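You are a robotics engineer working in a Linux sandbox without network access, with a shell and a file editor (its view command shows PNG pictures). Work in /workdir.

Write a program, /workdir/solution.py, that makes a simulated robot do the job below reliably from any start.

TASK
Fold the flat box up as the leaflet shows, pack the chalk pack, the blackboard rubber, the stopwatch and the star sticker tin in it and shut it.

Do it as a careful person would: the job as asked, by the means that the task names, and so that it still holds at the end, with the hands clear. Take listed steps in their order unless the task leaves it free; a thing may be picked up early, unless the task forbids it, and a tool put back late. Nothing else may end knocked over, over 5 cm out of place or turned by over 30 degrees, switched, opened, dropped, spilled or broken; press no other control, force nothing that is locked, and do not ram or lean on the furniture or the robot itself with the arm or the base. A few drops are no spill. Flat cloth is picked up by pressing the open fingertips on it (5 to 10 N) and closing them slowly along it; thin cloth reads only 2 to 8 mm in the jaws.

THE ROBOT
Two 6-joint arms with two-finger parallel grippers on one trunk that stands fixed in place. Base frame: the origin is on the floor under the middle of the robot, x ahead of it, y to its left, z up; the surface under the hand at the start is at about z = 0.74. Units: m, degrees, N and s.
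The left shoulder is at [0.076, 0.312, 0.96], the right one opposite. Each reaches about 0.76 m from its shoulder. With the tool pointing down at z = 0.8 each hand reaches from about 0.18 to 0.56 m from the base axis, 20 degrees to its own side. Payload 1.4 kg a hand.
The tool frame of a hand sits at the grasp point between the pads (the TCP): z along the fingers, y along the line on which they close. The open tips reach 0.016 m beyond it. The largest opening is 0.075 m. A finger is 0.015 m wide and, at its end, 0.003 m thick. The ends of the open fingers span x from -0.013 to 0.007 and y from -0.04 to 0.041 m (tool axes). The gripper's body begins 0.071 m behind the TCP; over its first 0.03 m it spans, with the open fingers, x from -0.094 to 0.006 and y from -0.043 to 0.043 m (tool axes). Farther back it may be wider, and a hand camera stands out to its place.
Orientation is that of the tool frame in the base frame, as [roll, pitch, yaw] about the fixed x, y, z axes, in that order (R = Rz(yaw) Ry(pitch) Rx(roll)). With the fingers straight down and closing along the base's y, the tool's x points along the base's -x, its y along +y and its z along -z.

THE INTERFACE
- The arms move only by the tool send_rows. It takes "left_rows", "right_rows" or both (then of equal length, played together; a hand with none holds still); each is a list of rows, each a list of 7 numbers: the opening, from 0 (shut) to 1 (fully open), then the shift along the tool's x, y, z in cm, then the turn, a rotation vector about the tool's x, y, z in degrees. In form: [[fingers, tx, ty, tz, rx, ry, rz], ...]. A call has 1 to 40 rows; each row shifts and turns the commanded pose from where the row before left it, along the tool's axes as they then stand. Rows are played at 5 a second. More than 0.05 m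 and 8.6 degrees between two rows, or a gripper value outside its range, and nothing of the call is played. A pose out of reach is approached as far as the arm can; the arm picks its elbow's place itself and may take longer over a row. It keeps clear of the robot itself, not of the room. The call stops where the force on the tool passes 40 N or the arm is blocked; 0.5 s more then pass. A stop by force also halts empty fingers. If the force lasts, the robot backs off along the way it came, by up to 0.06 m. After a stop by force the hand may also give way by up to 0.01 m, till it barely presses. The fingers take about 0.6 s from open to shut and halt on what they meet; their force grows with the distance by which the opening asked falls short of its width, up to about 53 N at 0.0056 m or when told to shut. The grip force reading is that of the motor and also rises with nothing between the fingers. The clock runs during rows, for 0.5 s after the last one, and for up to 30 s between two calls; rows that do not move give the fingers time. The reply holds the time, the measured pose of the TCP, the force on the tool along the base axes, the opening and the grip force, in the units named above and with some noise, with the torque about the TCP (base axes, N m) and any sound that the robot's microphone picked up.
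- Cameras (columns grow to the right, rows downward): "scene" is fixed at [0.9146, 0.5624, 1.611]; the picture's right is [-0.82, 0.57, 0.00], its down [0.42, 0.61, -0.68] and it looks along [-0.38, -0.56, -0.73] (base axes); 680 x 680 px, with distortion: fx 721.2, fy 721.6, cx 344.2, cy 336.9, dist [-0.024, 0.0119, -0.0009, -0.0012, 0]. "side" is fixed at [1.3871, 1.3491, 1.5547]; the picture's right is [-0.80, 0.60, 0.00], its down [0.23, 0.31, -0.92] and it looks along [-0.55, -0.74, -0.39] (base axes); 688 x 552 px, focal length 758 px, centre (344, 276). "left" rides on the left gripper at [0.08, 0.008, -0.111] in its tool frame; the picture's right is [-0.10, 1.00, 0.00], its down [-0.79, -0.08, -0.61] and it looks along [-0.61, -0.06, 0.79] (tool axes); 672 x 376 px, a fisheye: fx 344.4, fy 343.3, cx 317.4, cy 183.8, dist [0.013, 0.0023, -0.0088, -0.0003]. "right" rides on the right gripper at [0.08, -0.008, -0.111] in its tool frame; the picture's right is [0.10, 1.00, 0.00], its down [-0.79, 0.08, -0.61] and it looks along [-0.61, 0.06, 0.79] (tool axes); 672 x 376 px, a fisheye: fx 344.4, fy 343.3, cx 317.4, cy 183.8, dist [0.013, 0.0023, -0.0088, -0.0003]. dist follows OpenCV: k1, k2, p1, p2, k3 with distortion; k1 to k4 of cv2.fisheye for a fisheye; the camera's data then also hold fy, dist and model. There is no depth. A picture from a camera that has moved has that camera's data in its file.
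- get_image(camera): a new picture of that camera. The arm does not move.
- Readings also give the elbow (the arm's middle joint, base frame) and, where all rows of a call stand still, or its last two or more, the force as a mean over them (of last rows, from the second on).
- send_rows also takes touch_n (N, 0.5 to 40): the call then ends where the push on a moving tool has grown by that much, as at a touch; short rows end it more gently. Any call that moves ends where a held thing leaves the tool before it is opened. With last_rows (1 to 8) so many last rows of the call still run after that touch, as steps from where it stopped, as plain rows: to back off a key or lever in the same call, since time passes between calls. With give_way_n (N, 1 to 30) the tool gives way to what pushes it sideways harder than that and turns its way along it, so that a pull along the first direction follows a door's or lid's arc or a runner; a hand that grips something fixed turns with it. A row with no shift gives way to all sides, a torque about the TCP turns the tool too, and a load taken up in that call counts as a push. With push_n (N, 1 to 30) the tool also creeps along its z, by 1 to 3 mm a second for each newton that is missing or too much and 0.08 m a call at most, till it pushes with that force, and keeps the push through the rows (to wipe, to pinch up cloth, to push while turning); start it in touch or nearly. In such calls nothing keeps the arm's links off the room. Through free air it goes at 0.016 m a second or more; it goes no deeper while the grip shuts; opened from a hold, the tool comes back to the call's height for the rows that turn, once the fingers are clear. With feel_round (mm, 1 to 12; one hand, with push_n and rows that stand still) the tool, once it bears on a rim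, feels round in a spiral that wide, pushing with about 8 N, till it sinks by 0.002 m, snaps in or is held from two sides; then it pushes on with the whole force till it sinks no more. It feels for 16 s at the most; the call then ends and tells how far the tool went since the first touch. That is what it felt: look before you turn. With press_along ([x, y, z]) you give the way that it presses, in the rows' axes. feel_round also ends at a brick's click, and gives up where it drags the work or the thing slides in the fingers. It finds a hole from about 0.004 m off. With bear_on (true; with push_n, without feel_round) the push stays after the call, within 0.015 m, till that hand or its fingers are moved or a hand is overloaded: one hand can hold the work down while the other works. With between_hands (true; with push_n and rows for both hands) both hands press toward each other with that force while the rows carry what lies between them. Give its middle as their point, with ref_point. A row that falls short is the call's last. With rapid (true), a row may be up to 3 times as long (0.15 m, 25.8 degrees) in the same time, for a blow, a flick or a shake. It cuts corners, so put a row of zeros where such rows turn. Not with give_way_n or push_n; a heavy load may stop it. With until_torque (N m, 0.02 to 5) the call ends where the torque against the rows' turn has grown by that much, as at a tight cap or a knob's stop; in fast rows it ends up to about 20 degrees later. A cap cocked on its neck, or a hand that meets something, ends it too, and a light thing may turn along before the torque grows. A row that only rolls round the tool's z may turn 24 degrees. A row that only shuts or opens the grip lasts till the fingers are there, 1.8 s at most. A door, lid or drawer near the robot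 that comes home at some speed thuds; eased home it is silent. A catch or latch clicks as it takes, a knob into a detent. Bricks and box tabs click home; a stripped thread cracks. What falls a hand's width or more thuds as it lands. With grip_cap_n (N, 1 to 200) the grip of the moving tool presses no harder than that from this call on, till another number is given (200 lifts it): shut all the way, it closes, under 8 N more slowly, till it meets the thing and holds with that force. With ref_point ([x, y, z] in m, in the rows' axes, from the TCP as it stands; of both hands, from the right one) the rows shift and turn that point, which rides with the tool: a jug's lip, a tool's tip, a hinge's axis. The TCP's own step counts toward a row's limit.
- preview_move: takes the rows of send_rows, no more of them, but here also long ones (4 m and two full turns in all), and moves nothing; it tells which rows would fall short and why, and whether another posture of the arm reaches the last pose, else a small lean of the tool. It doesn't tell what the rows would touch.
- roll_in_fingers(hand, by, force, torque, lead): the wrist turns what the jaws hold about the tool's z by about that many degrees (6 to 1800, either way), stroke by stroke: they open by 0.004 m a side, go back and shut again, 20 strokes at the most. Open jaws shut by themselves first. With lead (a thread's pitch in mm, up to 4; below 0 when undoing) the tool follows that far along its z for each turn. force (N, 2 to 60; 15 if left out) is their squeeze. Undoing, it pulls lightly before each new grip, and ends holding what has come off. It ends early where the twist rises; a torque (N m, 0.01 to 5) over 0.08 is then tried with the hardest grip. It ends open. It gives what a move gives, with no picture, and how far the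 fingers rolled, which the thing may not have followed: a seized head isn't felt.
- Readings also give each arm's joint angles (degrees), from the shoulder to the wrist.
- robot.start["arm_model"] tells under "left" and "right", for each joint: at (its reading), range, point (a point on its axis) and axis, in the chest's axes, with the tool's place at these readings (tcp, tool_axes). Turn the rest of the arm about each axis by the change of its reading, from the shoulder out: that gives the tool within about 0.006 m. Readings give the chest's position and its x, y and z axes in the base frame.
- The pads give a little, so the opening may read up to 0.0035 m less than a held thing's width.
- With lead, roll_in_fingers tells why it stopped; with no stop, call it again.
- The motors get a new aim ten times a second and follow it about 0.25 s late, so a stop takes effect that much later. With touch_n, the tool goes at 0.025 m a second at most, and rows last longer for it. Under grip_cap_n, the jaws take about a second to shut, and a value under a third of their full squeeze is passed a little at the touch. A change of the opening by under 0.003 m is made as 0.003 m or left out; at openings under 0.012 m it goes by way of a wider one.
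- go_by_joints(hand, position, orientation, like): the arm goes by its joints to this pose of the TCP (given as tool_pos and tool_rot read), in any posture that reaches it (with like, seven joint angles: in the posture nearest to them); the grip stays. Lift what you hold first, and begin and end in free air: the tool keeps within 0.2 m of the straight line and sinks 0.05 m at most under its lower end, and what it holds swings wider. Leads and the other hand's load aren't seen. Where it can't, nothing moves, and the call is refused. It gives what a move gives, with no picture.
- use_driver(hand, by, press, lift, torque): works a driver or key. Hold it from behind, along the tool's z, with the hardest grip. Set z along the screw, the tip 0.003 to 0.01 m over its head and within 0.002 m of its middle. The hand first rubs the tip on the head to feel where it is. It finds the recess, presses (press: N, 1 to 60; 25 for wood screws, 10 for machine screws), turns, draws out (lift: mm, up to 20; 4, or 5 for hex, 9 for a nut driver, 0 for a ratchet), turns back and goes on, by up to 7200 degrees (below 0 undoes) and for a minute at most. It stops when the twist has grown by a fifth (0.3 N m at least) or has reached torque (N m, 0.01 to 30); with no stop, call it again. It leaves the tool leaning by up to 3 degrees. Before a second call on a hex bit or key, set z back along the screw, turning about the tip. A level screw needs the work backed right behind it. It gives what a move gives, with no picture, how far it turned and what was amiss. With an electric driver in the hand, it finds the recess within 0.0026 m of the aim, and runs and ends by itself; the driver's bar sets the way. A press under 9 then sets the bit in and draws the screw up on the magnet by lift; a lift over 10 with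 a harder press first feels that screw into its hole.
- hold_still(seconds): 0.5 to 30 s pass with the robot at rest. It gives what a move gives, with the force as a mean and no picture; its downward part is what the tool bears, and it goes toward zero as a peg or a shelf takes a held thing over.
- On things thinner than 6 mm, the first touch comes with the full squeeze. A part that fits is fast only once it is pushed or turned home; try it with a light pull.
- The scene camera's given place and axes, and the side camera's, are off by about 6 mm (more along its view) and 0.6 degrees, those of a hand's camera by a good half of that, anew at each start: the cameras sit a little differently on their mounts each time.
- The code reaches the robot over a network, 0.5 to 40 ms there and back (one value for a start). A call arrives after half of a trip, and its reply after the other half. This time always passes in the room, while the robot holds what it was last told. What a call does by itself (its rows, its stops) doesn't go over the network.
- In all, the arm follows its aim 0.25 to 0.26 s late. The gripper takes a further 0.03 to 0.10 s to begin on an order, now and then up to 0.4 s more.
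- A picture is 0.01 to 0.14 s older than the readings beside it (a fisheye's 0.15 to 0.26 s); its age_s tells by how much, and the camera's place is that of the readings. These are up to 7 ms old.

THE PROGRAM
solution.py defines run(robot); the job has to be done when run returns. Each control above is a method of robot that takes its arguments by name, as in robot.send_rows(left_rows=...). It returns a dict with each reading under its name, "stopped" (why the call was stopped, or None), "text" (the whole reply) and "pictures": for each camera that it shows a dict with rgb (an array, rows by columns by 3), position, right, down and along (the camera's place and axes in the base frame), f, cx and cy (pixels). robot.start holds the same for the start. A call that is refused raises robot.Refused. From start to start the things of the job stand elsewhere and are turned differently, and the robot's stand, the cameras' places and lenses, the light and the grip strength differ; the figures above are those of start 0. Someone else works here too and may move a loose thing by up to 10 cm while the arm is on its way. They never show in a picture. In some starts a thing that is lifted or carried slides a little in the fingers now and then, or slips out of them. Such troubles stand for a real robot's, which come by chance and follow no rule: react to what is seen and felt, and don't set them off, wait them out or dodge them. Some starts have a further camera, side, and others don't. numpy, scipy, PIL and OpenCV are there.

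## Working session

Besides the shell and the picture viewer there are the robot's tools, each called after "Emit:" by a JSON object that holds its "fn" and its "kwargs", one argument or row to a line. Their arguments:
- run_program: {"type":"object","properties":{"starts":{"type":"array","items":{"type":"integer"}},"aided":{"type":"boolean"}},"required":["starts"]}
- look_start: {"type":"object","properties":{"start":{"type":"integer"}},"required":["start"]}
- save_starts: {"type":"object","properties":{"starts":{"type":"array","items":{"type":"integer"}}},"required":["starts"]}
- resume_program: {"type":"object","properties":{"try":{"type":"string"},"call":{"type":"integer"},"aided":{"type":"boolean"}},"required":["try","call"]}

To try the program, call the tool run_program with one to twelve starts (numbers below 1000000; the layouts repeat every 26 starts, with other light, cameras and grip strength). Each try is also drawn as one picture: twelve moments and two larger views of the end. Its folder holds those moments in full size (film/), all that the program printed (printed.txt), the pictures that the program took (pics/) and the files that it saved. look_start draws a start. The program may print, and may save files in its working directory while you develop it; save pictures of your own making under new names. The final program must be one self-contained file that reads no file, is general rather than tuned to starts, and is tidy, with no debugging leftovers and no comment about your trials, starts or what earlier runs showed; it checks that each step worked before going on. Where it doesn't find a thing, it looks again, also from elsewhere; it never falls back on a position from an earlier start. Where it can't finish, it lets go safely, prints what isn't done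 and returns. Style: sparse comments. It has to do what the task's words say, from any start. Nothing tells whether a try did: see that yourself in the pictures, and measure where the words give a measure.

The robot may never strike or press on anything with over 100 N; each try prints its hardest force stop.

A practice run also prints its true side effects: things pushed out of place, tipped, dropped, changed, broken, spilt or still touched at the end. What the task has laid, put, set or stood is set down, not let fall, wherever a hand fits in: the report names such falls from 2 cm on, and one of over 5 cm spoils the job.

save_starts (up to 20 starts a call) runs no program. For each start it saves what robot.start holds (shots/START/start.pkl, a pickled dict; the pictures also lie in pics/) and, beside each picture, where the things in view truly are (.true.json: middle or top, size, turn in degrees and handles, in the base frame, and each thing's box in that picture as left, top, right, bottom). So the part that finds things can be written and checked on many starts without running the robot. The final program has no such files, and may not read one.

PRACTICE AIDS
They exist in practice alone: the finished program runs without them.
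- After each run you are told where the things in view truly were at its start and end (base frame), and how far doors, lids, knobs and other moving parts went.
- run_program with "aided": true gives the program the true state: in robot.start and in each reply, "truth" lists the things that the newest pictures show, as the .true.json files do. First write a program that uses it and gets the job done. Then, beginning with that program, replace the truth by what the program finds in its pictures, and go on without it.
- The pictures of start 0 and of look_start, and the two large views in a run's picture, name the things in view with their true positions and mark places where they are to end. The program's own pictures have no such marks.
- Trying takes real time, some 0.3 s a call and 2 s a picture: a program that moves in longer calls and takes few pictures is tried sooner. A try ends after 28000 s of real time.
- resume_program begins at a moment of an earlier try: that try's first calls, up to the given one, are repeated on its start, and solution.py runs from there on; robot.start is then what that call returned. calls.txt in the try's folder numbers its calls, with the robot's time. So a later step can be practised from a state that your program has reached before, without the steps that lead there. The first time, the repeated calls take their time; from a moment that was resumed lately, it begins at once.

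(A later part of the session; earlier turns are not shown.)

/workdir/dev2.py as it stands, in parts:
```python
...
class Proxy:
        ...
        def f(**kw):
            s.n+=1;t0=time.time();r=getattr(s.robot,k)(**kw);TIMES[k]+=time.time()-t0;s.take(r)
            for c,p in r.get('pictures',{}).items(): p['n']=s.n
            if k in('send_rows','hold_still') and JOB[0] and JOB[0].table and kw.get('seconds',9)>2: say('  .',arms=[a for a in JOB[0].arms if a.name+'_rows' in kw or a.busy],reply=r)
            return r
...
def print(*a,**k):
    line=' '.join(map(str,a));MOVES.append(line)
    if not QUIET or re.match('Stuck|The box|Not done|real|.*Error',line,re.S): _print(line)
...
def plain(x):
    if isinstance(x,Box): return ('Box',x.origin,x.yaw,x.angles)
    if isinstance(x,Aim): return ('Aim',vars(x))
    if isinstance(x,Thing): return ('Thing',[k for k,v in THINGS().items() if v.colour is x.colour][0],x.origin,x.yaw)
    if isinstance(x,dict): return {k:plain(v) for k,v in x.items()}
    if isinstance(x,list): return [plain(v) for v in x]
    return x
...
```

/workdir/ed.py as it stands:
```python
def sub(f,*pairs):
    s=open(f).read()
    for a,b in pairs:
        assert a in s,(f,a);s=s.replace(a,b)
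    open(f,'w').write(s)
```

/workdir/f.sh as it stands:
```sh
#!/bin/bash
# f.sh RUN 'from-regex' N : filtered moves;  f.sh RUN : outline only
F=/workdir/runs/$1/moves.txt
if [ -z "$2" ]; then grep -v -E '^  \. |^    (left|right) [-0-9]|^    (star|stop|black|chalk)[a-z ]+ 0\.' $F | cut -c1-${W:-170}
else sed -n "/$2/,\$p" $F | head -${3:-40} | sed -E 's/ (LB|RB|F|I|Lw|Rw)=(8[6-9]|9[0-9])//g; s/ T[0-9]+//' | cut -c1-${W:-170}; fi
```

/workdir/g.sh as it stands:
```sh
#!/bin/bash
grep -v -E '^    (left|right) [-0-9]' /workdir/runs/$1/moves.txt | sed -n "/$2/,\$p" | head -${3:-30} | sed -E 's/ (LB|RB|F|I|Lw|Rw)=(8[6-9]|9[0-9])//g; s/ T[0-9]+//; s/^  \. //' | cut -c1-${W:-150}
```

Emit:
{"fn": "run_program", "kwargs": {
  "starts": [28,29,30,33,34,38,39,44],
  "aided": true
}}

```text
start 28: the program ran to its end; ended at 1420 s after 1021 calls; force stops 0; side effects: desk tray was pushed out of place; picture: runs/087_start28/film.png
truly, at the start (base frame, m): flat box middle [0.298, -0.132, 0.741], turned -124.0 degrees; chalk pack middle [0.564, 0.034, 0.754], turned 93.0 degrees; flat box inside top [0.299, -0.133, 0.743], turned -124.0 degrees; blackboard rubber middle [0.657, 0.036, 0.754], turned 86.0 degrees; stopwatch middle [0.563, 0.147, 0.753], turned 100.0 degrees; star sticker tin middle [0.658, 0.146, 0.753], turned 75.0 degrees; flat box front wall middle [0.206, -0.069, 0.741], turned to -0.0 degrees (shut 90.0, open 0.0); flat box left front ear middle [0.275, 0.036, 0.741], turned to -0.0 degrees (shut 90.0, open 0.0); flat box wall top middle [0.183, -0.054, 0.741], turned to -0.0 degrees (shut 90.0, open 0.0); flat box inner wall middle [0.16, -0.039, 0.741], turned to -0.0 degrees (shut 90.0, open 0.0); flat box right side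 middle [0.228, -0.236, 0.741], turned to 0.0 degrees (shut 90.0, open 0.0); flat box right front ear middle [0.134, -0.173, 0.741], turned to -0.0 degrees (shut 90.0, open 0.0); flat box left side middle [0.369, -0.027, 0.741], turned to 0.0 degrees (shut 90.0, open 0.0); flat box back wall middle [0.39, -0.194, 0.741], turned to -0.0 degrees (shut 90.0, open 0.0); flat box right back ear middle [0.319, -0.298, 0.741], turned to 0.0 degrees (shut 90.0, open 0.0); flat box left back ear middle [0.46, -0.089, 0.741], turned to 0.0 degrees (shut 90.0, open 0.0)
truly, at the end (base frame, m): flat box middle [0.334, -0.093, 0.741], turned -119.0 degrees; chalk pack middle [0.326, -0.042, 0.753], turned -119.0 degrees; flat box inside top [0.335, -0.093, 0.743], turned -119.0 degrees; blackboard rubber middle [0.383, -0.079, 0.753], turned 61.0 degrees; stopwatch middle [0.283, -0.123, 0.752], turned 58.0 degrees; star sticker tin middle [0.341, -0.165, 0.752], turned 67.0 degrees; flat box right lid wing middle [0.289, -0.179, 0.768], turned to 87.9 degrees (shut 90.0, open 0.0); flat box right side middle [0.285, -0.181, 0.766], turned to 90.0 degrees (shut 90.0, open 0.0); flat box left side middle [0.383, -0.004, 0.766], turned to 90.1 degrees (shut 90.0, open 0.0); flat box left lid wing middle [0.383, -0.008, 0.768], turned to 87.9 degrees (shut 90.0, open 0.0); flat box lid middle [0.338, -0.095, 0.787], turned to 92.2 degrees (shut 90.0, open 0.0); flat box right back ear middle [0.371, -0.197, 0.766], turned to 90.1 degrees (shut 90.0, open 0.0); flat box left front ear middle [0.295, 0.011, 0.766], turned to 89.6 degrees (shut 90.0, open 0.0); flat box right front ear middle [0.226, -0.116, 0.766], turned to 89.6 degrees (shut 90.0, open 0.0); flat box wall top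 middle [0.261, -0.052, 0.791], turned to 85.7 degrees (shut 90.0, open 0.0); flat box back wall middle [0.409, -0.134, 0.766], turned to 90.5 degrees (shut 90.0, open 0.0)
truly, parts that move: flat box front wall turns from 90 (shut) to 0 (open) degrees: -0 at the start, -0.5 to 90.6 on the way, 89.4 at the end; flat box left front ear turns from 90 (shut) to 0 (open) degrees: -0 at the start, -77.2 to 139.1 on the way, 89.6 at the end; flat box wall top turns from 90 (shut) to 0 (open) degrees: -0 at the start, -0.2 to 98.4 on the way, 85.7 at the end; flat box inner wall turns from 90 (shut) to 0 (open) degrees: -0 at the start, -0 to 99.5 on the way, 93.5 at the end; flat box right side turns from 90 (shut) to 0 (open) degrees: 0 at the start, 0 to 152 on the way, 90 at the end; flat box right front ear turns from 90 (shut) to 0 (open) degrees: -0 at the start, -49.3 to 140 on the way, 89.6 at the end; flat box left side turns from 90 (shut) to 0 (open) degrees: 0 at the start, 0 to 160.4 on the way, 90.1 at the end; flat box back wall turns from 90 (shut) to 0 (open) degrees: -0 at the start, -3.7 to 90.5 on the way, 90.5 at the end
e
    self.look()
  File "solution.py", line 2519, in look2
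    d=s.outcomes[0];r=look(s,*a,**k);say('  look '+track2.last+' '+I([*s.box.origin[:2]*1000,wrap(s.box.yaw)]),show=d);STATES[s.bot.robot.n]=snapshot(s);return r
  File "solution.py", line 2491, in snapshot
    return pickle.dumps(plain(dict(job=d,arms=[{k:v for k,v in vars(a).items() if k!='bot'} for a in job.arms],n=job.bot.robot.n)))
_pickle.PicklingError: Can't pickle <class '<run_path>.Grown'>: import of module '<run_path>' failed

real s 2072 cpu 168 s lb:d rfe:c! bw:c t:c lw:c sst:c br:s!

start 29: the program ran to its end; ended at 1626 s after 1179 calls; force stops 0; side effects: desk tray was pushed out of place; picture: runs/087_start29/film.png
truly, at the start (base frame, m): flat box middle [0.368, -0.131, 0.741], turned -113.0 degrees; chalk pack middle [0.575, 0.106, 0.754], turned 129.0 degrees; flat box inside top [0.369, -0.131, 0.743], turned -113.0 degrees; blackboard rubber middle [0.649, 0.162, 0.754], turned 122.0 degrees; stopwatch middle [0.508, 0.197, 0.753], turned 136.0 degrees; star sticker tin middle [0.586, 0.252, 0.753], turned 111.0 degrees; flat box front wall middle [0.265, -0.087, 0.741], turned to -0.0 degrees (shut 90.0, open 0.0); flat box wall top middle [0.24, -0.076, 0.741], turned to -0.0 degrees (shut 90.0, open 0.0); flat box inner wall middle [0.215, -0.065, 0.741], turned to -0.0 degrees (shut 90.0, open 0.0); flat box right front ear middle [0.215, -0.202, 0.741], turned to -0.0 degrees (shut 90.0, open 0.0); flat box right side middle [0.318, -0.247, 0.741], turned to 0.0 degrees (shut 90.0, open 0.0); flat box left front ear middle [0.314, 0.029, 0.741], turned to -0.0 degrees (shut 90.0, open 0.0); flat box left side middle [0.417, -0.015, 0.741], turned to 0.0 degrees (shut 90.0, open 0.0); flat box back wall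 middle [0.47, -0.175, 0.741], turned to -0.0 degrees (shut 90.0, open 0.0); flat box right back ear middle [0.42, -0.29, 0.741], turned to 0.0 degrees (shut 90.0, open 0.0); flat box left back ear middle [0.519, -0.059, 0.741], turned to 0.0 degrees (shut 90.0, open 0.0)
truly, at the end (base frame, m): flat box middle [0.327, -0.12, 0.741], turned -122.0 degrees; chalk pack middle [0.319, -0.073, 0.753], turned 58.0 degrees; flat box inside top [0.328, -0.121, 0.743], turned -122.0 degrees; blackboard rubber middle [0.377, -0.108, 0.753], turned 58.0 degrees; stopwatch middle [0.275, -0.146, 0.752], turned 46.0 degrees; star sticker tin middle [0.331, -0.185, 0.752], turned 42.0 degrees; flat box right lid wing middle [0.277, -0.204, 0.768], turned to 87.9 degrees (shut 90.0, open 0.0); flat box right side middle [0.273, -0.206, 0.766], turned to 90.0 degrees (shut 90.0, open 0.0); flat box left side middle [0.381, -0.034, 0.766], turned to 90.1 degrees (shut 90.0, open 0.0); flat box left lid wing middle [0.381, -0.038, 0.768], turned to 87.9 degrees (shut 90.0, open 0.0); flat box lid middle [0.331, -0.122, 0.787], turned to 92.2 degrees (shut 90.0, open 0.0); flat box right back ear middle [0.358, -0.227, 0.766], turned to 90.1 degrees (shut 90.0, open 0.0); flat box left front ear middle [0.295, -0.014, 0.766], turned to 89.6 degrees (shut 90.0, open 0.0); flat box right front ear middle [0.218, -0.136, 0.766], turned to 89.6 degrees (shut 90.0, open 0.0); flat box wall top middle [0.256, -0.075, 0.791], turned to 81.7 degrees (shut 90.0, open 0.0); flat box lid flap middle [0.267, -0.082, 0.763], turned to 103.3 degrees (shut 90.0, open 0.0)
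truly, parts that move: flat box front wall turns from 90 (shut) to 0 (open) degrees: -0 at the start, -0.9 to 90.6 on the way, 89.5 at the end; flat box wall top turns from 90 (shut) to 0 (open) degrees: -0 at the start, -0.1 to 98.4 on the way, 81.7 at the end; flat box inner wall turns from 90 (shut) to 0 (open) degrees: -0 at the start, -0 to 110.2 on the way, 97.4 at the end; flat box right front ear turns from 90 (shut) to 0 (open) degrees: -0 at the start, -55.5 to 139.6 on the way, 89.6 at the end; flat box right side turns from 90 (shut) to 0 (open) degrees: 0 at the start, 0 to 153.7 on the way, 90 at the end; flat box left front ear turns from 90 (shut) to 0 (open) degrees: -0 at the start, -76.5 to 139.7 on the way, 89.6 at the end; flat box left side turns from 90 (shut) to 0 (open) degrees: 0 at the start, 0 to 160.1 on the way, 90.1 at the end; flat box back wall turns from 90 (shut) to 0 (open) degrees: -0 at the start, -0.6 to 90.5 on the way, 90.5 at the end
e
    self.look()
  File "solution.py", line 2519, in look2
    d=s.outcomes[0];r=look(s,*a,**k);say('  look '+track2.last+' '+I([*s.box.origin[:2]*1000,wrap(s.box.yaw)]),show=d);STATES[s.bot.robot.n]=snapshot(s);return r
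  File "solution.py", line 2491, in snapshot
    return pickle.dumps(plain(dict(job=d,arms=[{k:v for k,v in vars(a).items() if k!='bot'} for a in job.arms],n=job.bot.robot.n)))
_pickle.PicklingError: Can't pickle <class '<run_path>.Grown'>: import of module '<run_path>' failed

real s 2249 cpu 167  lb:d rfe:c! lfe:! lbe:c fw:c! fw:c bw:c t:c lw:c sst:c br:s! cp:c!!!

start 30: the program ran to its end; ended at 1422 s after 989 calls; force stops 0; side effects: desk tray was pushed out of place; picture: runs/087_start30/film.png
truly, at the start (base frame, m): flat box middle [0.355, -0.053, 0.741], turned -115.0 degrees; chalk pack middle [0.675, 0.255, 0.754], turned -88.0 degrees; flat box inside top [0.356, -0.054, 0.743], turned -115.0 degrees; blackboard rubber middle [0.582, 0.256, 0.754], turned -95.0 degrees; stopwatch middle [0.673, 0.142, 0.753], turned -81.0 degrees; star sticker tin middle [0.578, 0.146, 0.753], turned -106.0 degrees; flat box right side middle [0.302, -0.168, 0.741], turned to 0.0 degrees (shut 90.0, open 0.0); flat box front wall middle [0.254, -0.006, 0.741], turned to -0.0 degrees (shut 90.0, open 0.0); flat box right front ear middle [0.2, -0.12, 0.741], turned to -0.0 degrees (shut 90.0, open 0.0); flat box wall top middle [0.229, 0.005, 0.741], turned to -0.0 degrees (shut 90.0, open 0.0); flat box back wall middle [0.456, -0.1, 0.741], turned to -0.0 degrees (shut 90.0, open 0.0); flat box right back ear middle [0.402, -0.214, 0.741], turned to 0.0 degrees (shut 90.0, open 0.0); flat box inner wall middle [0.204, 0.017, 0.741], turned to -0.0 degrees (shut 90.0, open 0.0); flat box left side middle [0.408, 0.061, 0.741], turned to 0.0 degrees (shut 90.0, open 0.0); flat box left front ear middle [0.306, 0.108, 0.741], turned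 to -0.0 degrees (shut 90.0, open 0.0); flat box left back ear middle [0.508, 0.014, 0.741], turned to 0.0 degrees (shut 90.0, open 0.0)
truly, at the end (base frame, m): flat box middle [0.334, -0.094, 0.741], turned -117.0 degrees; chalk pack middle [0.326, -0.045, 0.753], turned 64.0 degrees; flat box inside top [0.335, -0.095, 0.743], turned -117.0 degrees; blackboard rubber middle [0.387, -0.068, 0.753], turned 64.0 degrees; stopwatch middle [0.295, -0.133, 0.752], turned -105.0 degrees; star sticker tin middle [0.345, -0.158, 0.752], turned -112.0 degrees; flat box right lid wing middle [0.292, -0.183, 0.768], turned to 87.9 degrees (shut 90.0, open 0.0); flat box right side middle [0.288, -0.185, 0.766], turned to 90.0 degrees (shut 90.0, open 0.0); flat box left side middle [0.38, -0.004, 0.766], turned to 90.1 degrees (shut 90.0, open 0.0); flat box left lid wing middle [0.38, -0.008, 0.768], turned to 87.9 degrees (shut 90.0, open 0.0); flat box lid middle [0.338, -0.096, 0.787], turned to 92.2 degrees (shut 90.0, open 0.0); flat box right back ear middle [0.375, -0.198, 0.766], turned to 90.0 degrees (shut 90.0, open 0.0); flat box right front ear middle [0.227, -0.121, 0.766], turned to 89.6 degrees (shut 90.0, open 0.0); flat box left front ear middle [0.292, 0.008, 0.766], turned to 89.6 degrees (shut 90.0, open 0.0); flat box wall top middle [0.259, -0.057, 0.791], turned to 84.0 degrees (shut 90.0, open 0.0); flat box back wall middle [0.411, -0.133, 0.766], turned to 90.5 degrees (shut 90.0, open 0.0)
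truly, parts that move: flat box right side turns from 90 (shut) to 0 (open) degrees: 0 at the start, 0 to 155.3 on the way, 90 at the end; flat box front wall turns from 90 (shut) to 0 (open) degrees: -0 at the start, -1.7 to 90.6 on the way, 89.4 at the end; flat box right front ear turns from 90 (shut) to 0 (open) degrees: -0 at the start, -60.7 to 139.9 on the way, 89.6 at the end; flat box wall top turns from 90 (shut) to 0 (open) degrees: -0 at the start, -0 to 98.5 on the way, 84 at the end; flat box back wall turns from 90 (shut) to 0 (open) degrees: -0 at the start, -0 to 90.5 on the way, 90.5 at the end; flat box right back ear turns from 90 (shut) to 0 (open) degrees: 0 at the start, -60.7 to 152.4 on the way, 90 at the end; flat box inner wall turns from 90 (shut) to 0 (open) degrees: -0 at the start, -0 to 99.9 on the way, 95.1 at the end; flat box left side turns from 90 (shut) to 0 (open) degrees: 0 at the start, 0 to 160.4 on the way, 90.1 at the end
e
    self.look()
  File "solution.py", line 2519, in look2
    d=s.outcomes[0];r=look(s,*a,**k);say('  look '+track2.last+' '+I([*s.box.origin[:2]*1000,wrap(s.box.yaw)]),show=d);STATES[s.bot.robot.n]=snapshot(s);return r
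  File "solution.py", line 2491, in snapshot
    return pickle.dumps(plain(dict(job=d,arms=[{k:v for k,v in vars(a).items() if k!='bot'} for a in job.arms],n=job.bot.robot.n)))
_pickle.PicklingError: Can't pickle <class '<run_path>.Grown'>: import of module '<run_path>' failed

real s 2041 cpu 168  lb:d rfe:c! lfe:! bw:c t:c lw:c sst:c ps:s!

start 33: the program ran to its end; ended at 1631 s after 1119 calls; force stops 6, the hardest at 40 N; side effects: none; picture: runs/087_start33/film.png
truly, at the start (base frame, m): flat box middle [0.325, -0.154, 0.741], turned -119.0 degrees; chalk pack middle [0.546, 0.146, 0.754], turned 79.0 degrees; flat box inside top [0.326, -0.155, 0.743], turned -119.0 degrees; blackboard rubber middle [0.637, 0.126, 0.754], turned 72.0 degrees; stopwatch middle [0.571, 0.256, 0.753], turned 86.0 degrees; star sticker tin middle [0.663, 0.233, 0.753], turned 61.0 degrees; flat box front wall middle [0.227, -0.1, 0.741], turned to -0.0 degrees (shut 90.0, open 0.0); flat box left side middle [0.385, -0.043, 0.741], turned to 0.0 degrees (shut 90.0, open 0.0); flat box wall top middle [0.203, -0.087, 0.741], turned to -0.0 degrees (shut 90.0, open 0.0); flat box left front ear middle [0.287, 0.011, 0.741], turned to -0.0 degrees (shut 90.0, open 0.0); flat box inner wall middle [0.179, -0.074, 0.741], turned to -0.0 degrees (shut 90.0, open 0.0); flat box back wall middle [0.422, -0.207, 0.741], turned to -0.0 degrees (shut 90.0, open 0.0); flat box left back ear middle [0.482, -0.097, 0.741], turned to 0.0 degrees (shut 90.0, open 0.0); flat box right side middle [0.264, -0.264, 0.741], turned to 0.0 degrees (shut 90.0, open 0.0); flat box right front ear middle [0.165, -0.21, 0.741], turned to -0.0 degrees (shut 90.0, open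 0.0); flat box right back ear middle [0.361, -0.318, 0.741], turned to 0.0 degrees (shut 90.0, open 0.0)
truly, at the end (base frame, m): flat box middle [0.374, -0.097, 0.741], turned -113.0 degrees; chalk pack middle [0.546, 0.146, 0.754], turned 79.0 degrees; flat box inside top [0.375, -0.098, 0.743], turned -113.0 degrees; blackboard rubber middle [0.637, 0.126, 0.754], turned 72.0 degrees; stopwatch middle [0.571, 0.256, 0.753], turned 86.0 degrees; star sticker tin middle [0.663, 0.233, 0.753], turned 61.0 degrees; flat box right lid wing middle [0.509, -0.266, 0.827], turned to 75.4 degrees (shut 90.0, open 0.0); flat box right side middle [0.333, -0.19, 0.766], turned to 89.3 degrees (shut 90.0, open 0.0); flat box right back ear middle [0.421, -0.198, 0.766], turned to 89.0 degrees (shut 90.0, open 0.0); flat box lid middle [0.556, -0.176, 0.809], turned to 3.4 degrees (shut 90.0, open 0.0); flat box lid flap middle [0.605, -0.197, 0.867], turned to 103.8 degrees (shut 90.0, open 0.0); flat box right front ear middle [0.269, -0.13, 0.766], turned to 89.6 degrees (shut 90.0, open 0.0); flat box back wall middle [0.473, -0.14, 0.754], turned to 29.2 degrees (shut 90.0, open 0.0); desk things tray middle [0.604, 0.185, 0.746], turned 76.0 degrees; flat box wall top middle [0.297, -0.064, 0.791], turned to 87.3 degrees (shut 90.0, open 0.0); flat box inner wall middle [0.301, -0.065, 0.767], turned to 91.8 degrees (shut 90.0, open 0.0)
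truly, parts that move: flat box front wall turns from 90 (shut) to 0 (open) degrees: -0 at the start, -5.7 to 90.6 on the way, 89.4 at the end; flat box left side turns from 90 (shut) to 0 (open) degrees: 0 at the start, 0 to 160.4 on the way, 89.3 at the end; flat box wall top turns from 90 (shut) to 0 (open) degrees: -0 at the start, -0.1 to 98.4 on the way, 87.3 at the end; flat box left front ear turns from 90 (shut) to 0 (open) degrees: -0 at the start, -77.4 to 139.5 on the way, 89.6 at the end; flat box inner wall turns from 90 (shut) to 0 (open) degrees: -0 at the start, -0 to 111.5 on the way, 91.8 at the end; flat box back wall turns from 90 (shut) to 0 (open) degrees: -0 at the start, -2.6 to 38.9 on the way, 29.2 at the end; flat box left back ear turns from 90 (shut) to 0 (open) degrees: 0 at the start, -77.3 to 151.8 on the way, 89.7 at the end; flat box right side turns from 90 (shut) to 0 (open) degrees: 0 at the start, 0 to 159.2 on the way, 89.3 at the end
Stuck at: finding the star sticker tin. Not done: packing it, shutting it.
real s 2271 cpu 212  lb:dd!!! rs:c! rfe:c! lfe:! bw:c rw:c t:c lw:cc sst:c!

start 34: the program ran to its end; ended at 1511 s after 1067 calls; force stops 0; side effects: none; picture: runs/087_start34/film.png
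truly, at the start (base frame, m): flat box middle [0.319, -0.169, 0.741], turned -133.0 degrees; chalk pack middle [0.497, 0.194, 0.754], turned 40.0 degrees; flat box inside top [0.32, -0.17, 0.743], turned -133.0 degrees; blackboard rubber middle [0.554, 0.121, 0.754], turned 33.0 degrees; stopwatch middle [0.587, 0.263, 0.753], turned 47.0 degrees; star sticker tin middle [0.643, 0.186, 0.753], turned 22.0 degrees; flat box front wall middle [0.237, -0.094, 0.741], turned to -0.0 degrees (shut 90.0, open 0.0); flat box wall top middle [0.216, -0.075, 0.741], turned to -0.0 degrees (shut 90.0, open 0.0); flat box inner wall middle [0.196, -0.056, 0.741], turned to -0.0 degrees (shut 90.0, open 0.0); flat box left front ear middle [0.321, 0.0, 0.741], turned to -0.0 degrees (shut 90.0, open 0.0); flat box left side middle [0.404, -0.076, 0.741], turned to 0.0 degrees (shut 90.0, open 0.0); flat box right front ear middle [0.15, -0.186, 0.741], turned to -0.0 degrees (shut 90.0, open 0.0); desk things tray middle [0.567, 0.187, 0.746], turned 37.0 degrees; flat box right side middle [0.233, -0.262, 0.741], turned to 0.0 degrees (shut 90.0, open 0.0); flat box back wall middle [0.401, -0.244, 0.741], turned to -0.0 degrees (shut 90.0, open 0.0); flat box left back ear middle [0.485, -0.151, 0.741], turned to 0.0 degrees (shut 90.0, open 0.0)
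truly, at the end (base frame, m): flat box middle [0.34, -0.101, 0.741], turned -118.0 degrees; chalk pack middle [0.333, -0.057, 0.753], turned -118.0 degrees; flat box inside top [0.342, -0.102, 0.743], turned -118.0 degrees; blackboard rubber middle [0.389, -0.088, 0.753], turned -117.0 degrees; stopwatch middle [0.295, -0.132, 0.752], turned -27.0 degrees; star sticker tin middle [0.348, -0.17, 0.752], turned -52.0 degrees; flat box right back ear middle [0.38, -0.205, 0.766], turned to 90.0 degrees (shut 90.0, open 0.0); flat box right side middle [0.293, -0.191, 0.766], turned to 90.1 degrees (shut 90.0, open 0.0); flat box right lid wing middle [0.297, -0.188, 0.768], turned to 87.9 degrees (shut 90.0, open 0.0); flat box back wall middle [0.417, -0.141, 0.766], turned to 90.5 degrees (shut 90.0, open 0.0); flat box lid middle [0.344, -0.103, 0.787], turned to 92.2 degrees (shut 90.0, open 0.0); flat box right front ear middle [0.233, -0.126, 0.766], turned to 89.6 degrees (shut 90.0, open 0.0); desk things tray middle [0.567, 0.187, 0.746], turned 37.0 degrees; leaflet middle [0.711, -0.422, 0.873], turned -117.0 degrees; flat box wall top middle [0.266, -0.062, 0.791], turned to 81.5 degrees (shut 90.0, open 0.0); flat box lid flap middle [0.277, -0.068, 0.763], turned to 103.3 degrees (shut 90.0, open 0.0)
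truly, parts that move: flat box front wall turns from 90 (shut) to 0 (open) degrees: -0 at the start, -1.6 to 90.6 on the way, 89.5 at the end; flat box wall top turns from 90 (shut) to 0 (open) degrees: -0 at the start, -0.1 to 98.5 on the way, 81.5 at the end; flat box inner wall turns from 90 (shut) to 0 (open) degrees: -0 at the start, -0 to 110.9 on the way, 97.6 at the end; flat box left front ear turns from 90 (shut) to 0 (open) degrees: -0 at the start, -76.7 to 139.1 on the way, 89.6 at the end; flat box left side turns from 90 (shut) to 0 (open) degrees: 0 at the start, 0 to 160.2 on the way, 90.3 at the end; flat box right front ear turns from 90 (shut) to 0 (open) degrees: -0 at the start, -38.1 to 140 on the way, 89.6 at the end; flat box right side turns from 90 (shut) to 0 (open) degrees: 0 at the start, 0 to 149 on the way, 90.1 at the end; flat box back wall turns from 90 (shut) to 0 (open) degrees: -0 at the start, -5.2 to 90.5 on the way, 90.5 at the end
The box is folded, packed and shut.
real s 2185 cpu 186  lb:d rs:cc ls:c rfe:c! lbe:c fw:c bw:c t:c lw:c sst:c

start 38: the program ran to its end; ended at 1470 s after 1067 calls; force stops 0; side effects: desk tray was pushed out of place; picture: runs/087_start38/film.png
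truly, at the start (base frame, m): flat box middle [0.389, -0.186, 0.741], turned -129.0 degrees; chalk pack middle [0.658, 0.177, 0.754], turned -30.0 degrees; flat box inside top [0.391, -0.187, 0.743], turned -129.0 degrees; blackboard rubber middle [0.609, 0.098, 0.754], turned -37.0 degrees; stopwatch middle [0.754, 0.117, 0.753], turned -23.0 degrees; star sticker tin middle [0.701, 0.038, 0.753], turned -48.0 degrees; flat box front wall middle [0.303, -0.116, 0.741], turned to -0.0 degrees (shut 90.0, open 0.0); flat box wall top middle [0.281, -0.099, 0.741], turned to -0.0 degrees (shut 90.0, open 0.0); flat box inner wall middle [0.26, -0.081, 0.741], turned to -0.0 degrees (shut 90.0, open 0.0); flat box right front ear middle [0.223, -0.213, 0.741], turned to -0.0 degrees (shut 90.0, open 0.0); flat box right side middle [0.31, -0.284, 0.741], turned to 0.0 degrees (shut 90.0, open 0.0); flat box left front ear middle [0.381, -0.017, 0.741], turned to -0.0 degrees (shut 90.0, open 0.0); flat box left side middle [0.468, -0.088, 0.741], turned to 0.0 degrees (shut 90.0, open 0.0); flat box back wall middle [0.476, -0.256, 0.741], turned to -0.0 degrees (shut 90.0, open 0.0); flat box right back ear middle [0.396, -0.354, 0.741], turned to 0.0 degrees (shut 90.0, open 0.0); flat box left back ear middle [0.554, -0.157, 0.741], turned to 0.0 degrees (shut 90.0, open 0.0)
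truly, at the end (base frame, m): flat box middle [0.34, -0.108, 0.741], turned -119.0 degrees; chalk pack middle [0.332, -0.064, 0.753], turned -120.0 degrees; flat box inside top [0.341, -0.108, 0.743], turned -119.0 degrees; blackboard rubber middle [0.385, -0.096, 0.753], turned -119.0 degrees; stopwatch middle [0.298, -0.146, 0.752], turned -108.0 degrees; star sticker tin middle [0.346, -0.181, 0.752], turned -130.0 degrees; flat box right lid wing middle [0.294, -0.194, 0.768], turned to 87.9 degrees (shut 90.0, open 0.0); flat box right side middle [0.29, -0.196, 0.766], turned to 90.0 degrees (shut 90.0, open 0.0); flat box left side middle [0.39, -0.019, 0.766], turned to 90.1 degrees (shut 90.0, open 0.0); flat box left lid wing middle [0.39, -0.024, 0.768], turned to 87.9 degrees (shut 90.0, open 0.0); flat box lid middle [0.344, -0.11, 0.787], turned to 92.2 degrees (shut 90.0, open 0.0); flat box right back ear middle [0.376, -0.213, 0.766], turned to 90.0 degrees (shut 90.0, open 0.0); flat box right front ear middle [0.232, -0.129, 0.766], turned to 89.6 degrees (shut 90.0, open 0.0); flat box left front ear middle [0.303, -0.004, 0.766], turned to 89.6 degrees (shut 90.0, open 0.0); flat box wall top middle [0.267, -0.066, 0.791], turned to 81.5 degrees (shut 90.0, open 0.0); flat box back wall middle [0.415, -0.15, 0.766], turned to 90.5 degrees (shut 90.0, open 0.0)
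truly, parts that move: flat box front wall turns from 90 (shut) to 0 (open) degrees: -0 at the start, -0.6 to 90.6 on the way, 89.5 at the end; flat box wall top turns from 90 (shut) to 0 (open) degrees: -0 at the start, -0.1 to 98.4 on the way, 81.5 at the end; flat box inner wall turns from 90 (shut) to 0 (open) degrees: -0 at the start, -0 to 110.3 on the way, 97.6 at the end; flat box right front ear turns from 90 (shut) to 0 (open) degrees: -0 at the start, -54.4 to 139.4 on the way, 89.6 at the end; flat box right side turns from 90 (shut) to 0 (open) degrees: 0 at the start, 0 to 153.4 on the way, 90 at the end; flat box left front ear turns from 90 (shut) to 0 (open) degrees: -0 at the start, -76.8 to 139.8 on the way, 89.6 at the end; flat box left side turns from 90 (shut) to 0 (open) degrees: 0 at the start, 0 to 160.3 on the way, 90.1 at the end; flat box back wall turns from 90 (shut) to 0 (open) degrees: -0 at the start, -2.1 to 90.5 on the way, 90.5 at the end
e
    self.look()
  File "solution.py", line 2519, in look2
    d=s.outcomes[0];r=look(s,*a,**k);say('  look '+track2.last+' '+I([*s.box.origin[:2]*1000,wrap(s.box.yaw)]),show=d);STATES[s.bot.robot.n]=snapshot(s);return r
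  File "solution.py", line 2491, in snapshot
    return pickle.dumps(plain(dict(job=d,arms=[{k:v for k,v in vars(a).items() if k!='bot'} for a in job.arms],n=job.bot.robot.n)))
_pickle.PicklingError: Can't pickle <class '<run_path>.Grown'>: import of module '<run_path>' failed

real s 2143 cpu 174  lb:d rfe:c! lfe:! lbe:c fw:c bw:c rw:c t:c lw:c sst:cs!

start 39: the program ran to its end; ended at 1564 s after 1167 calls; force stops 0; side effects: desk tray was pushed out of place; picture: runs/087_start39/film.png
truly, at the start (base frame, m): flat box middle [0.309, -0.124, 0.741], turned -147.0 degrees; chalk pack middle [0.627, 0.169, 0.754], turned 19.0 degrees; flat box inside top [0.31, -0.125, 0.743], turned -147.0 degrees; blackboard rubber middle [0.655, 0.081, 0.754], turned 12.0 degrees; stopwatch middle [0.736, 0.202, 0.753], turned 26.0 degrees; star sticker tin middle [0.761, 0.11, 0.753], turned 1.0 degrees; flat box front wall middle [0.248, -0.031, 0.741], turned to -0.0 degrees (shut 90.0, open 0.0); flat box left side middle [0.415, -0.054, 0.741], turned to 0.0 degrees (shut 90.0, open 0.0); flat box back wall middle [0.371, -0.217, 0.741], turned to -0.0 degrees (shut 90.0, open 0.0); flat box wall top middle [0.233, -0.007, 0.741], turned to -0.0 degrees (shut 90.0, open 0.0); flat box left front ear middle [0.353, 0.04, 0.741], turned to -0.0 degrees (shut 90.0, open 0.0); flat box right side middle [0.204, -0.193, 0.741], turned to 0.0 degrees (shut 90.0, open 0.0); flat box inner wall middle [0.218, 0.016, 0.741], turned to -0.0 degrees (shut 90.0, open 0.0); flat box left back ear middle [0.476, -0.147, 0.741], turned to 0.0 degrees (shut 90.0, open 0.0); flat box right front ear middle [0.142, -0.099, 0.741], turned to -0.0 degrees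 (shut 90.0, open 0.0); flat box right back ear middle [0.265, -0.285, 0.741], turned to 0.0 degrees (shut 90.0, open 0.0)
truly, at the end (base frame, m): flat box middle [0.347, -0.091, 0.741], turned -119.0 degrees; chalk pack middle [0.343, -0.038, 0.753], turned 62.0 degrees; flat box inside top [0.348, -0.092, 0.743], turned -119.0 degrees; blackboard rubber middle [0.402, -0.064, 0.753], turned 62.0 degrees; stopwatch middle [0.305, -0.127, 0.752], turned -16.0 degrees; star sticker tin middle [0.358, -0.158, 0.752], turned -65.0 degrees; flat box right lid wing middle [0.302, -0.178, 0.768], turned to 87.9 degrees (shut 90.0, open 0.0); flat box right side middle [0.298, -0.18, 0.766], turned to 90.0 degrees (shut 90.0, open 0.0); flat box left side middle [0.395, -0.002, 0.766], turned to 90.3 degrees (shut 90.0, open 0.0); flat box left lid wing middle [0.396, -0.006, 0.768], turned to 87.9 degrees (shut 90.0, open 0.0); flat box lid middle [0.351, -0.093, 0.787], turned to 92.2 degrees (shut 90.0, open 0.0); flat box right back ear middle [0.385, -0.195, 0.766], turned to 90.0 degrees (shut 90.0, open 0.0); flat box left front ear middle [0.308, 0.012, 0.766], turned to 89.6 degrees (shut 90.0, open 0.0); flat box right front ear middle [0.239, -0.114, 0.766], turned to 89.6 degrees (shut 90.0, open 0.0); flat box wall top middle [0.274, -0.051, 0.791], turned to 82.6 degrees (shut 90.0, open 0.0); flat box back wall middle [0.423, -0.132, 0.766], turned to 90.5 degrees (shut 90.0, open 0.0)
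truly, parts that move: flat box front wall turns from 90 (shut) to 0 (open) degrees: -0 at the start, -0.7 to 90.6 on the way, 89.5 at the end; flat box left side turns from 90 (shut) to 0 (open) degrees: 0 at the start, 0 to 160.1 on the way, 90.3 at the end; flat box back wall turns from 90 (shut) to 0 (open) degrees: -0 at the start, -5.7 to 90.5 on the way, 90.5 at the end; flat box wall top turns from 90 (shut) to 0 (open) degrees: -0 at the start, -0.1 to 98.4 on the way, 82.6 at the end; flat box left front ear turns from 90 (shut) to 0 (open) degrees: -0 at the start, -76.4 to 139.4 on the way, 89.6 at the end; flat box right side turns from 90 (shut) to 0 (open) degrees: 0 at the start, 0 to 147.4 on the way, 90 at the end; flat box inner wall turns from 90 (shut) to 0 (open) degrees: -0 at the start, -0 to 110 on the way, 96.5 at the end; flat box left back ear turns from 90 (shut) to 0 (open) degrees: 0 at the start, -76.4 to 153.1 on the way, 90.3 at the end
e
    self.look()
  File "solution.py", line 2519, in look2
    d=s.outcomes[0];r=look(s,*a,**k);say('  look '+track2.last+' '+I([*s.box.origin[:2]*1000,wrap(s.box.yaw)]),show=d);STATES[s.bot.robot.n]=snapshot(s);return r
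  File "solution.py", line 2491, in snapshot
    return pickle.dumps(plain(dict(job=d,arms=[{k:v for k,v in vars(a).items() if k!='bot'} for a in job.arms],n=job.bot.robot.n)))
_pickle.PicklingError: Can't pickle <class '<run_path>.Grown'>: import of module '<run_path>' failed

real s 2253 cpu 198  lb:dddd rs:c rfe:c lbe:c fw:c bw:c t:c lw:c sst:css!! br:!

start 44: the program ran to its end; ended at 1099 s after 784 calls; force stops 0; side effects: none; picture: runs/087_start44/film.png
truly, at the start (base frame, m): flat box middle [0.328, 0.156, 0.741], turned -100.0 degrees; chalk pack middle [0.406, 0.564, 0.754], turned 15.0 degrees; flat box inside top [0.33, 0.156, 0.743], turned -100.0 degrees; blackboard rubber middle [0.427, 0.473, 0.754], turned 8.0 degrees; stopwatch middle [0.517, 0.587, 0.753], turned 22.0 degrees; star sticker tin middle [0.535, 0.494, 0.753], turned -3.0 degrees; flat box right side middle [0.306, 0.032, 0.741], turned to 0.0 degrees (shut 90.0, open 0.0); flat box right front ear middle [0.195, 0.052, 0.741], turned to -0.0 degrees (shut 90.0, open 0.0); flat box right back ear middle [0.415, 0.013, 0.741], turned to 0.0 degrees (shut 90.0, open 0.0); flat box front wall middle [0.219, 0.176, 0.741], turned to -0.0 degrees (shut 90.0, open 0.0); flat box wall top middle [0.191, 0.181, 0.741], turned to -0.0 degrees (shut 90.0, open 0.0); flat box inner wall middle [0.165, 0.186, 0.741], turned to -0.0 degrees (shut 90.0, open 0.0); flat box back wall middle [0.438, 0.137, 0.741], turned to -0.0 degrees (shut 90.0, open 0.0); flat box right lid wing middle [0.525, 0.003, 0.741], turned to 0.0 degrees (shut 90.0, open 0.0); flat box left side middle [0.351, 0.281, 0.741], turned to 0.0 degrees (shut 90.0, open 0.0); flat box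 left front ear middle [0.24, 0.3, 0.741], turned to -0.0 degrees (shut 90.0, open 0.0)
truly, at the end (base frame, m): flat box middle [0.353, -0.093, 0.741], turned -140.0 degrees; chalk pack middle [0.406, 0.564, 0.754], turned 15.0 degrees; flat box inside top [0.354, -0.094, 0.743], turned -140.0 degrees; blackboard rubber middle [0.427, 0.473, 0.754], turned 8.0 degrees; stopwatch middle [0.517, 0.587, 0.753], turned 22.0 degrees; star sticker tin middle [0.535, 0.494, 0.753], turned -3.0 degrees; flat box right lid wing middle [0.381, -0.309, 0.833], turned to 1.5 degrees (shut 90.0, open 0.0); flat box lid flap middle [0.515, -0.288, 0.902], turned to 0.2 degrees (shut 90.0, open 0.0); desk things tray middle [0.467, 0.527, 0.746], turned 12.0 degrees; flat box lid middle [0.469, -0.233, 0.83], turned to 5.1 degrees (shut 90.0, open 0.0); flat box right back ear middle [0.349, -0.204, 0.766], turned to 90.3 degrees (shut 90.0, open 0.0); flat box back wall middle [0.42, -0.174, 0.757], turned to 39.8 degrees (shut 90.0, open 0.0); flat box right side middle [0.275, -0.158, 0.766], turned to 90.0 degrees (shut 90.0, open 0.0); flat box left lid wing middle [0.56, -0.161, 0.833], turned to 1.2 degrees (shut 90.0, open 0.0); flat box left back ear middle [0.463, -0.11, 0.766], turned to 90.1 degrees (shut 90.0, open 0.0); flat box right front ear middle [0.244, -0.075, 0.766], turned to 89.6 degrees (shut 90.0, open 0.0)
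truly, parts that move: flat box right side turns from 90 (shut) to 0 (open) degrees: 0 at the start, 0 to 148.2 on the way, 90 at the end; flat box right front ear turns from 90 (shut) to 0 (open) degrees: -0 at the start, -34.5 to 139.4 on the way, 89.6 at the end; flat box right back ear turns from 90 (shut) to 0 (open) degrees: 0 at the start, -34.4 to 152.2 on the way, 90.3 at the end; flat box front wall turns from 90 (shut) to 0 (open) degrees: -0 at the start, -2.5 to 90.6 on the way, 89.5 at the end; flat box wall top turns from 90 (shut) to 0 (open) degrees: -0 at the start, -0.1 to 98.6 on the way, 82.2 at the end; flat box inner wall turns from 90 (shut) to 0 (open) degrees: -0 at the start, -0 to 110.4 on the way, 96.9 at the end; flat box back wall turns from 90 (shut) to 0 (open) degrees: -0 at the start, -0.4 to 42.1 on the way, 39.8 at the end; flat box right lid wing turns from 90 (shut) to 0 (open) degrees: 0 at the start, -0.1 to 3.6 on the way, 1.5 at the end
Stuck at: folding in the right wing. Not done: folding its lid, packing it, shutting it.
real s 1600 cpu 146  lb:ddd rs:c rfe:c! lfe:! fw:c bw:c rw:ccc!!!
```

```bash
cd /workdir && python - <<'E'
from ed import sub
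sub('dev2.py',("    if isinstance(x,Aim): return ('Aim',vars(x))\n","    if isinstance(x,Aim): return ('Aim',vars(x))\n    if isinstance(x,Grown): return None\n"))
E
W=170 ./g.sh 087_start44 'back wall at' 62
```

```text
folding up the back wall at (389,-124,220)
#616 d(4,-2)-0 |l (-74,-84,88) F(-1,-4,1) w36
#618 d(4,-2)-0 |r (238,197,208) F(-2,2,0) w0
#622 d(4,-2)-0 |l (-74,-83,24) F(0,4,1) w36
#624 d(3,-4)-0 |l (-74,-85,21) F(-1,1,1) w9
#626 d(6,-4)-1 |l (-72,-84,20) F(2,5,8) w9
#628 d(5,-5)-1 |l (-77,-83,78) F(0,-1,-3) w30
  look v3 s0.74 (396,-80,-130) #633 t936 d(4,-3)-0
#635 d(4,-3)-0 |l (-76,-85,87) F(1,4,0) w36
#637 d(4,-3)-0 |r (169,101,211) F(2,0,-1) w0
#639 d(4,-3)-1 |r (138,190,103) F(1,-6,0) w75
#643 d(4,-3)-1 |l (-77,-84,24) F(0,0,3) w36
#645 d(4,-4)+0 |l (-77,-85,21) F(-1,-3,2) w9
#647 d(4,-4)+0 |l (-77,-85,21) F(-1,-3,1) w9 |r (156,200,19) F(1,-3,2) w75
#649 d(5,-7)-0 tilt7 |l (-75,-89,52) F(1,6,-2) w9
#651 d(4,-7)+0 tilt7 |l (-76,-89,52) F(1,5,-1) w9 |r (113,201,18) F(2,-4,2) w75
#653 d(7,1)+1 tilt2 B=13 lid=7 Rw=4 |l (-73,-83,20) F(0,-6,10) w9
#655 d(10,-6)-3 lid=18 |l (-73,-85,19) F(0,-3,12) w9 |r (123,69,90) F(0,1,0) w75
#656 d(10,-6)-3 lid=18 |l (-73,-85,19) F(0,-3,11) w9
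#658 d(4,-2)+1 lid=6 |l (-74,-85,19) F(0,-3,12) w9 |r (159,175,109) F(-1,2,-2) w75
#660 d(4,-2)+1 lid=6 |l (-76,-84,78) F(1,-1,-2) w30
  look v3 s0.84 (395,-82,-129) #665 t977 d(3,-3)+0 B=44/13? lid=4/6
folding in the right wing at (395,-82,231)
#667 d(3,-3)+0 |l (-76,-81,91) F(-1,1,1) w36
#669 d(3,-3)+0 |r (168,94,203) F(1,0,-2) w75
#671 d(3,-3)-0 |r (296,170,210) F(-5,-2,0) w74
#675 d(3,-3)-0 |l (-75,-85,22) F(0,0,2) w36
#677 d(2,-5)+0 |l (-75,-85,21) F(-1,1,3) w9
#679 d(4,-5)+0 |l (-73,-87,20) F(-2,-2,8) w9
#681 d(4,-5)+0 |l (-73,-83,79) F(1,-1,-2) w30
  look v3 s0.73 (368,-133,-142) #686 t999 d(4,-2)-1
#688 d(4,-2)-1 |l (-73,-83,88) F(-1,5,0) w36
#690 d(4,-2)-1 |r (197,209,210) F(-4,-1,0) w74
#694 d(4,-2)-1 |l (-75,-83,24) F(1,4,1) w36
#696 d(3,-3)-0 |l (-74,-84,21) F(0,0,1) w9
#698 d(0,-1)+0 |l (-74,-83,21) F(-1,0,8) w9
#700 d(0,-1)+0 |l (-75,-84,78) F(0,-1,-2) w30
  look v3 s0.75 (324,-114,-139) #705 t1018 d(4,-3)-1
#707 d(4,-3)-1 |l (-75,-82,89) F(0,-2,2) w36
#709 d(4,-3)-1 |r (160,197,212) F(-1,-2,2) w50 STOP 10 (right hand): the arm was blocked (forearm
    stopped in row 10 (right hand): the arm was blocked (forearm on something outside); the commanded pose is now the measured one
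#711 d(4,-3)-1 |l (-75,-82,120) F(1,1,-2) w48
#713 d(4,-3)-1 |l (-74,-81,138) F(0,0,-2) w48
  look v3 s0.85 (323,-114,-139) #718 t1031 d(3,-3)-1
#720 d(3,-3)-1 |l (-75,-85,88) F(1,2,2) w36
#722 d(3,-3)-1 |r (154,194,212) F(-1,-1,-1) w50 STOP 2 (right hand): the arm was blocked; the comm
    stopped in row 2 (right hand): the arm was blocked; the commanded pose is now the measured one
#724 d(3,-3)-1 |l (-75,-84,116) F(-1,-4,-1) w48
#726 d(3,-3)-1 |l (-75,-85,136) F(-1,-4,-3) w48
  look v3 s0.84 (323,-114,-139) #731 t1042 d(3,-3)-1
#733 d(3,-3)-1 |l (-75,-86,87) F(0,1,1) w36
#735 d(3,-3)-1 |r (121,184,233) F(-3,-3,2) w50 STOP 5 (right hand): the arm was blocked (forearm 
    stopped in row 5 (right hand): the arm was blocked (forearm on something outside); the commanded pose is now the measured one
#737 d(3,-3)-1 |l (-76,-85,116) F(0,2,-2) w48
#739 d(3,-3)-1 |l (-76,-87,136) F(0,0,-2) w48
  look v3 s0.82 (323,-114,-139) #744 t1055 d(3,-3)-1
#746 d(3,-3)-1 |l (-75,-83,88) F(1,1,2) w36
#748 d(3,-3)-1 |r (197,243,198) F(-3,3,1) w50
#752 d(3,-3)-1 |l (-76,-84,23) F(-1,1,1) w36
#754 d(3,-4)-1 |l (-76,-85,23) F(1,-2,2) w9
#756 d(4,-6)-0 B=40 |l (-74,-87,21) F(1,-3,6) w9
#758 d(4,-6)-0 B=40 |l (-77,-84,80) F(0,-1,-2) w30
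```

```bash
cd /workdir && W=170 ./f.sh 087_start44 | sed -n '/right wing at/,$p'; python -c "
import cv2,numpy as np,glob
P='runs/087_start44/'
fs=sorted(glob.glob(P+'film/*.png'));print([f.split('/')[-1] for f in fs])
sc=sorted(glob.glob(P+'pics/*_scene.png'),key=lambda f:int(f.split('/')[-1].split('_')[0]))
a=cv2.imread(sc[0]);b=cv2.imread(sc[-4]);print(sc[-6:])
cv2.imwrite('v/a.png',np.hstack([a,b]))
"
```

```text
folding in the right wing at (395,-82,231)
  look v3 s0.73 (368,-133,-142) #686 t999 d(4,-2)-1
  look v3 s0.75 (324,-114,-139) #705 t1018 d(4,-3)-1
    stopped in row 10 (right hand): the arm was blocked (forearm on something outside); the commanded pose is now the measured one
  look v3 s0.85 (323,-114,-139) #718 t1031 d(3,-3)-1
    stopped in row 2 (right hand): the arm was blocked; the commanded pose is now the measured one
  look v3 s0.84 (323,-114,-139) #731 t1042 d(3,-3)-1
    stopped in row 5 (right hand): the arm was blocked (forearm on something outside); the commanded pose is now the measured one
  look v3 s0.82 (323,-114,-139) #744 t1055 d(3,-3)-1
  look v3 s0.77 (358,-92,-140) #763 t1075 d(4,-3)-0
    stopped in row 6 (right hand): the arm was blocked; the commanded pose is now the measured one
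  look v3 s0.86 (357,-94,-140) #776 t1090 d(2,-3)-0
Stuck at: folding in the right wing. Not done: folding its lid, packing it, shutting it.
real s 1600 cpu 146  lb:ddd rs:c rfe:c! lfe:! fw:c bw:c rw:ccc!!!
['00_0s.png', '01_72s.png', '02_139s.png', '03_215s.png', '04_410s.png', '05_535s.png', '06_645s.png', '07_784s.png', '08_934s.png', '09_1016s.png', '10_1053s.png', '11_1099s.png']
['runs/087_start44/pics/744_scene.png', 'runs/087_start44/pics/757_scene.png', 'runs/087_start44/pics/770_scene.png', 'runs/087_start44/pics/783_scene.png', 'runs/087_start44/pics/802_scene.png', 'runs/087_start44/pics/815_scene.png']
```

View /workdir/v/a.png

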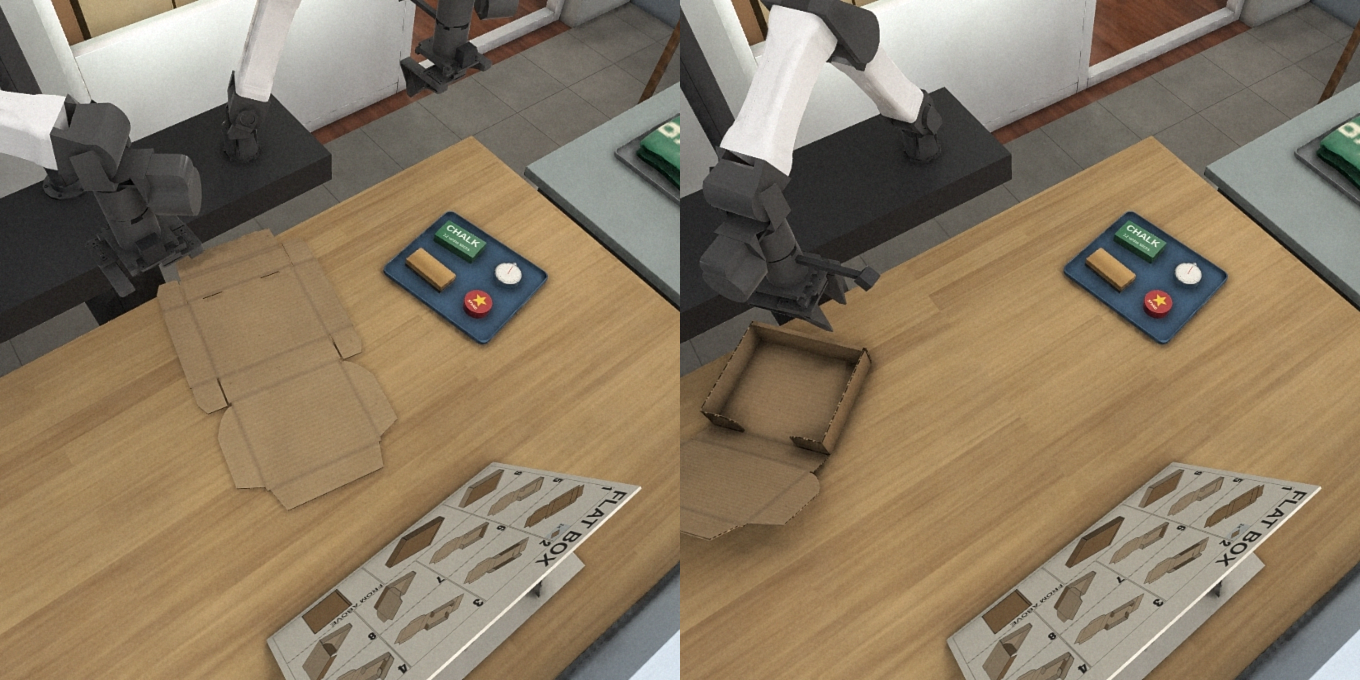

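```bash
cd /workdir && python -c "
import cv2,numpy as np,glob
P='runs/087_start44/'
a=cv2.imread(P+'film/10_1053s.png');f=cv2.imread(P+'film.png');print(a.shape,f.shape)
r=sorted(glob.glob(P+'pics/*_right.png'),key=lambda f:int(f.split('/')[-1].split('_')[0]));print(r[-12:], glob.glob(P+'pics/*side*png'))
ims=[cv2.imread(x) for x in (r[-8],r[-5],r[-2])]
cv2.imwrite('v/a.png',np.vstack([np.hstack([cv2.resize(a,(672,376)),ims[0]]),np.hstack(ims[1:])]))
"
```

```text
(400, 640, 3) (1000, 1280, 3)
['runs/087_start44/pics/574_right.png', 'runs/087_start44/pics/580_right.png', 'runs/087_start44/pics/652_right.png', 'runs/087_start44/pics/676_right.png', 'runs/087_start44/pics/708_right.png', 'runs/087_start44/pics/729_right.png', 'runs/087_start44/pics/748_right.png', 'runs/087_start44/pics/761_right.png', 'runs/087_start44/pics/774_right.png', 'runs/087_start44/pics/787_right.png', 'runs/087_start44/pics/806_right.png', 'runs/087_start44/pics/819_right.png'] ['runs/087_start44/pics/000_side.png']
```

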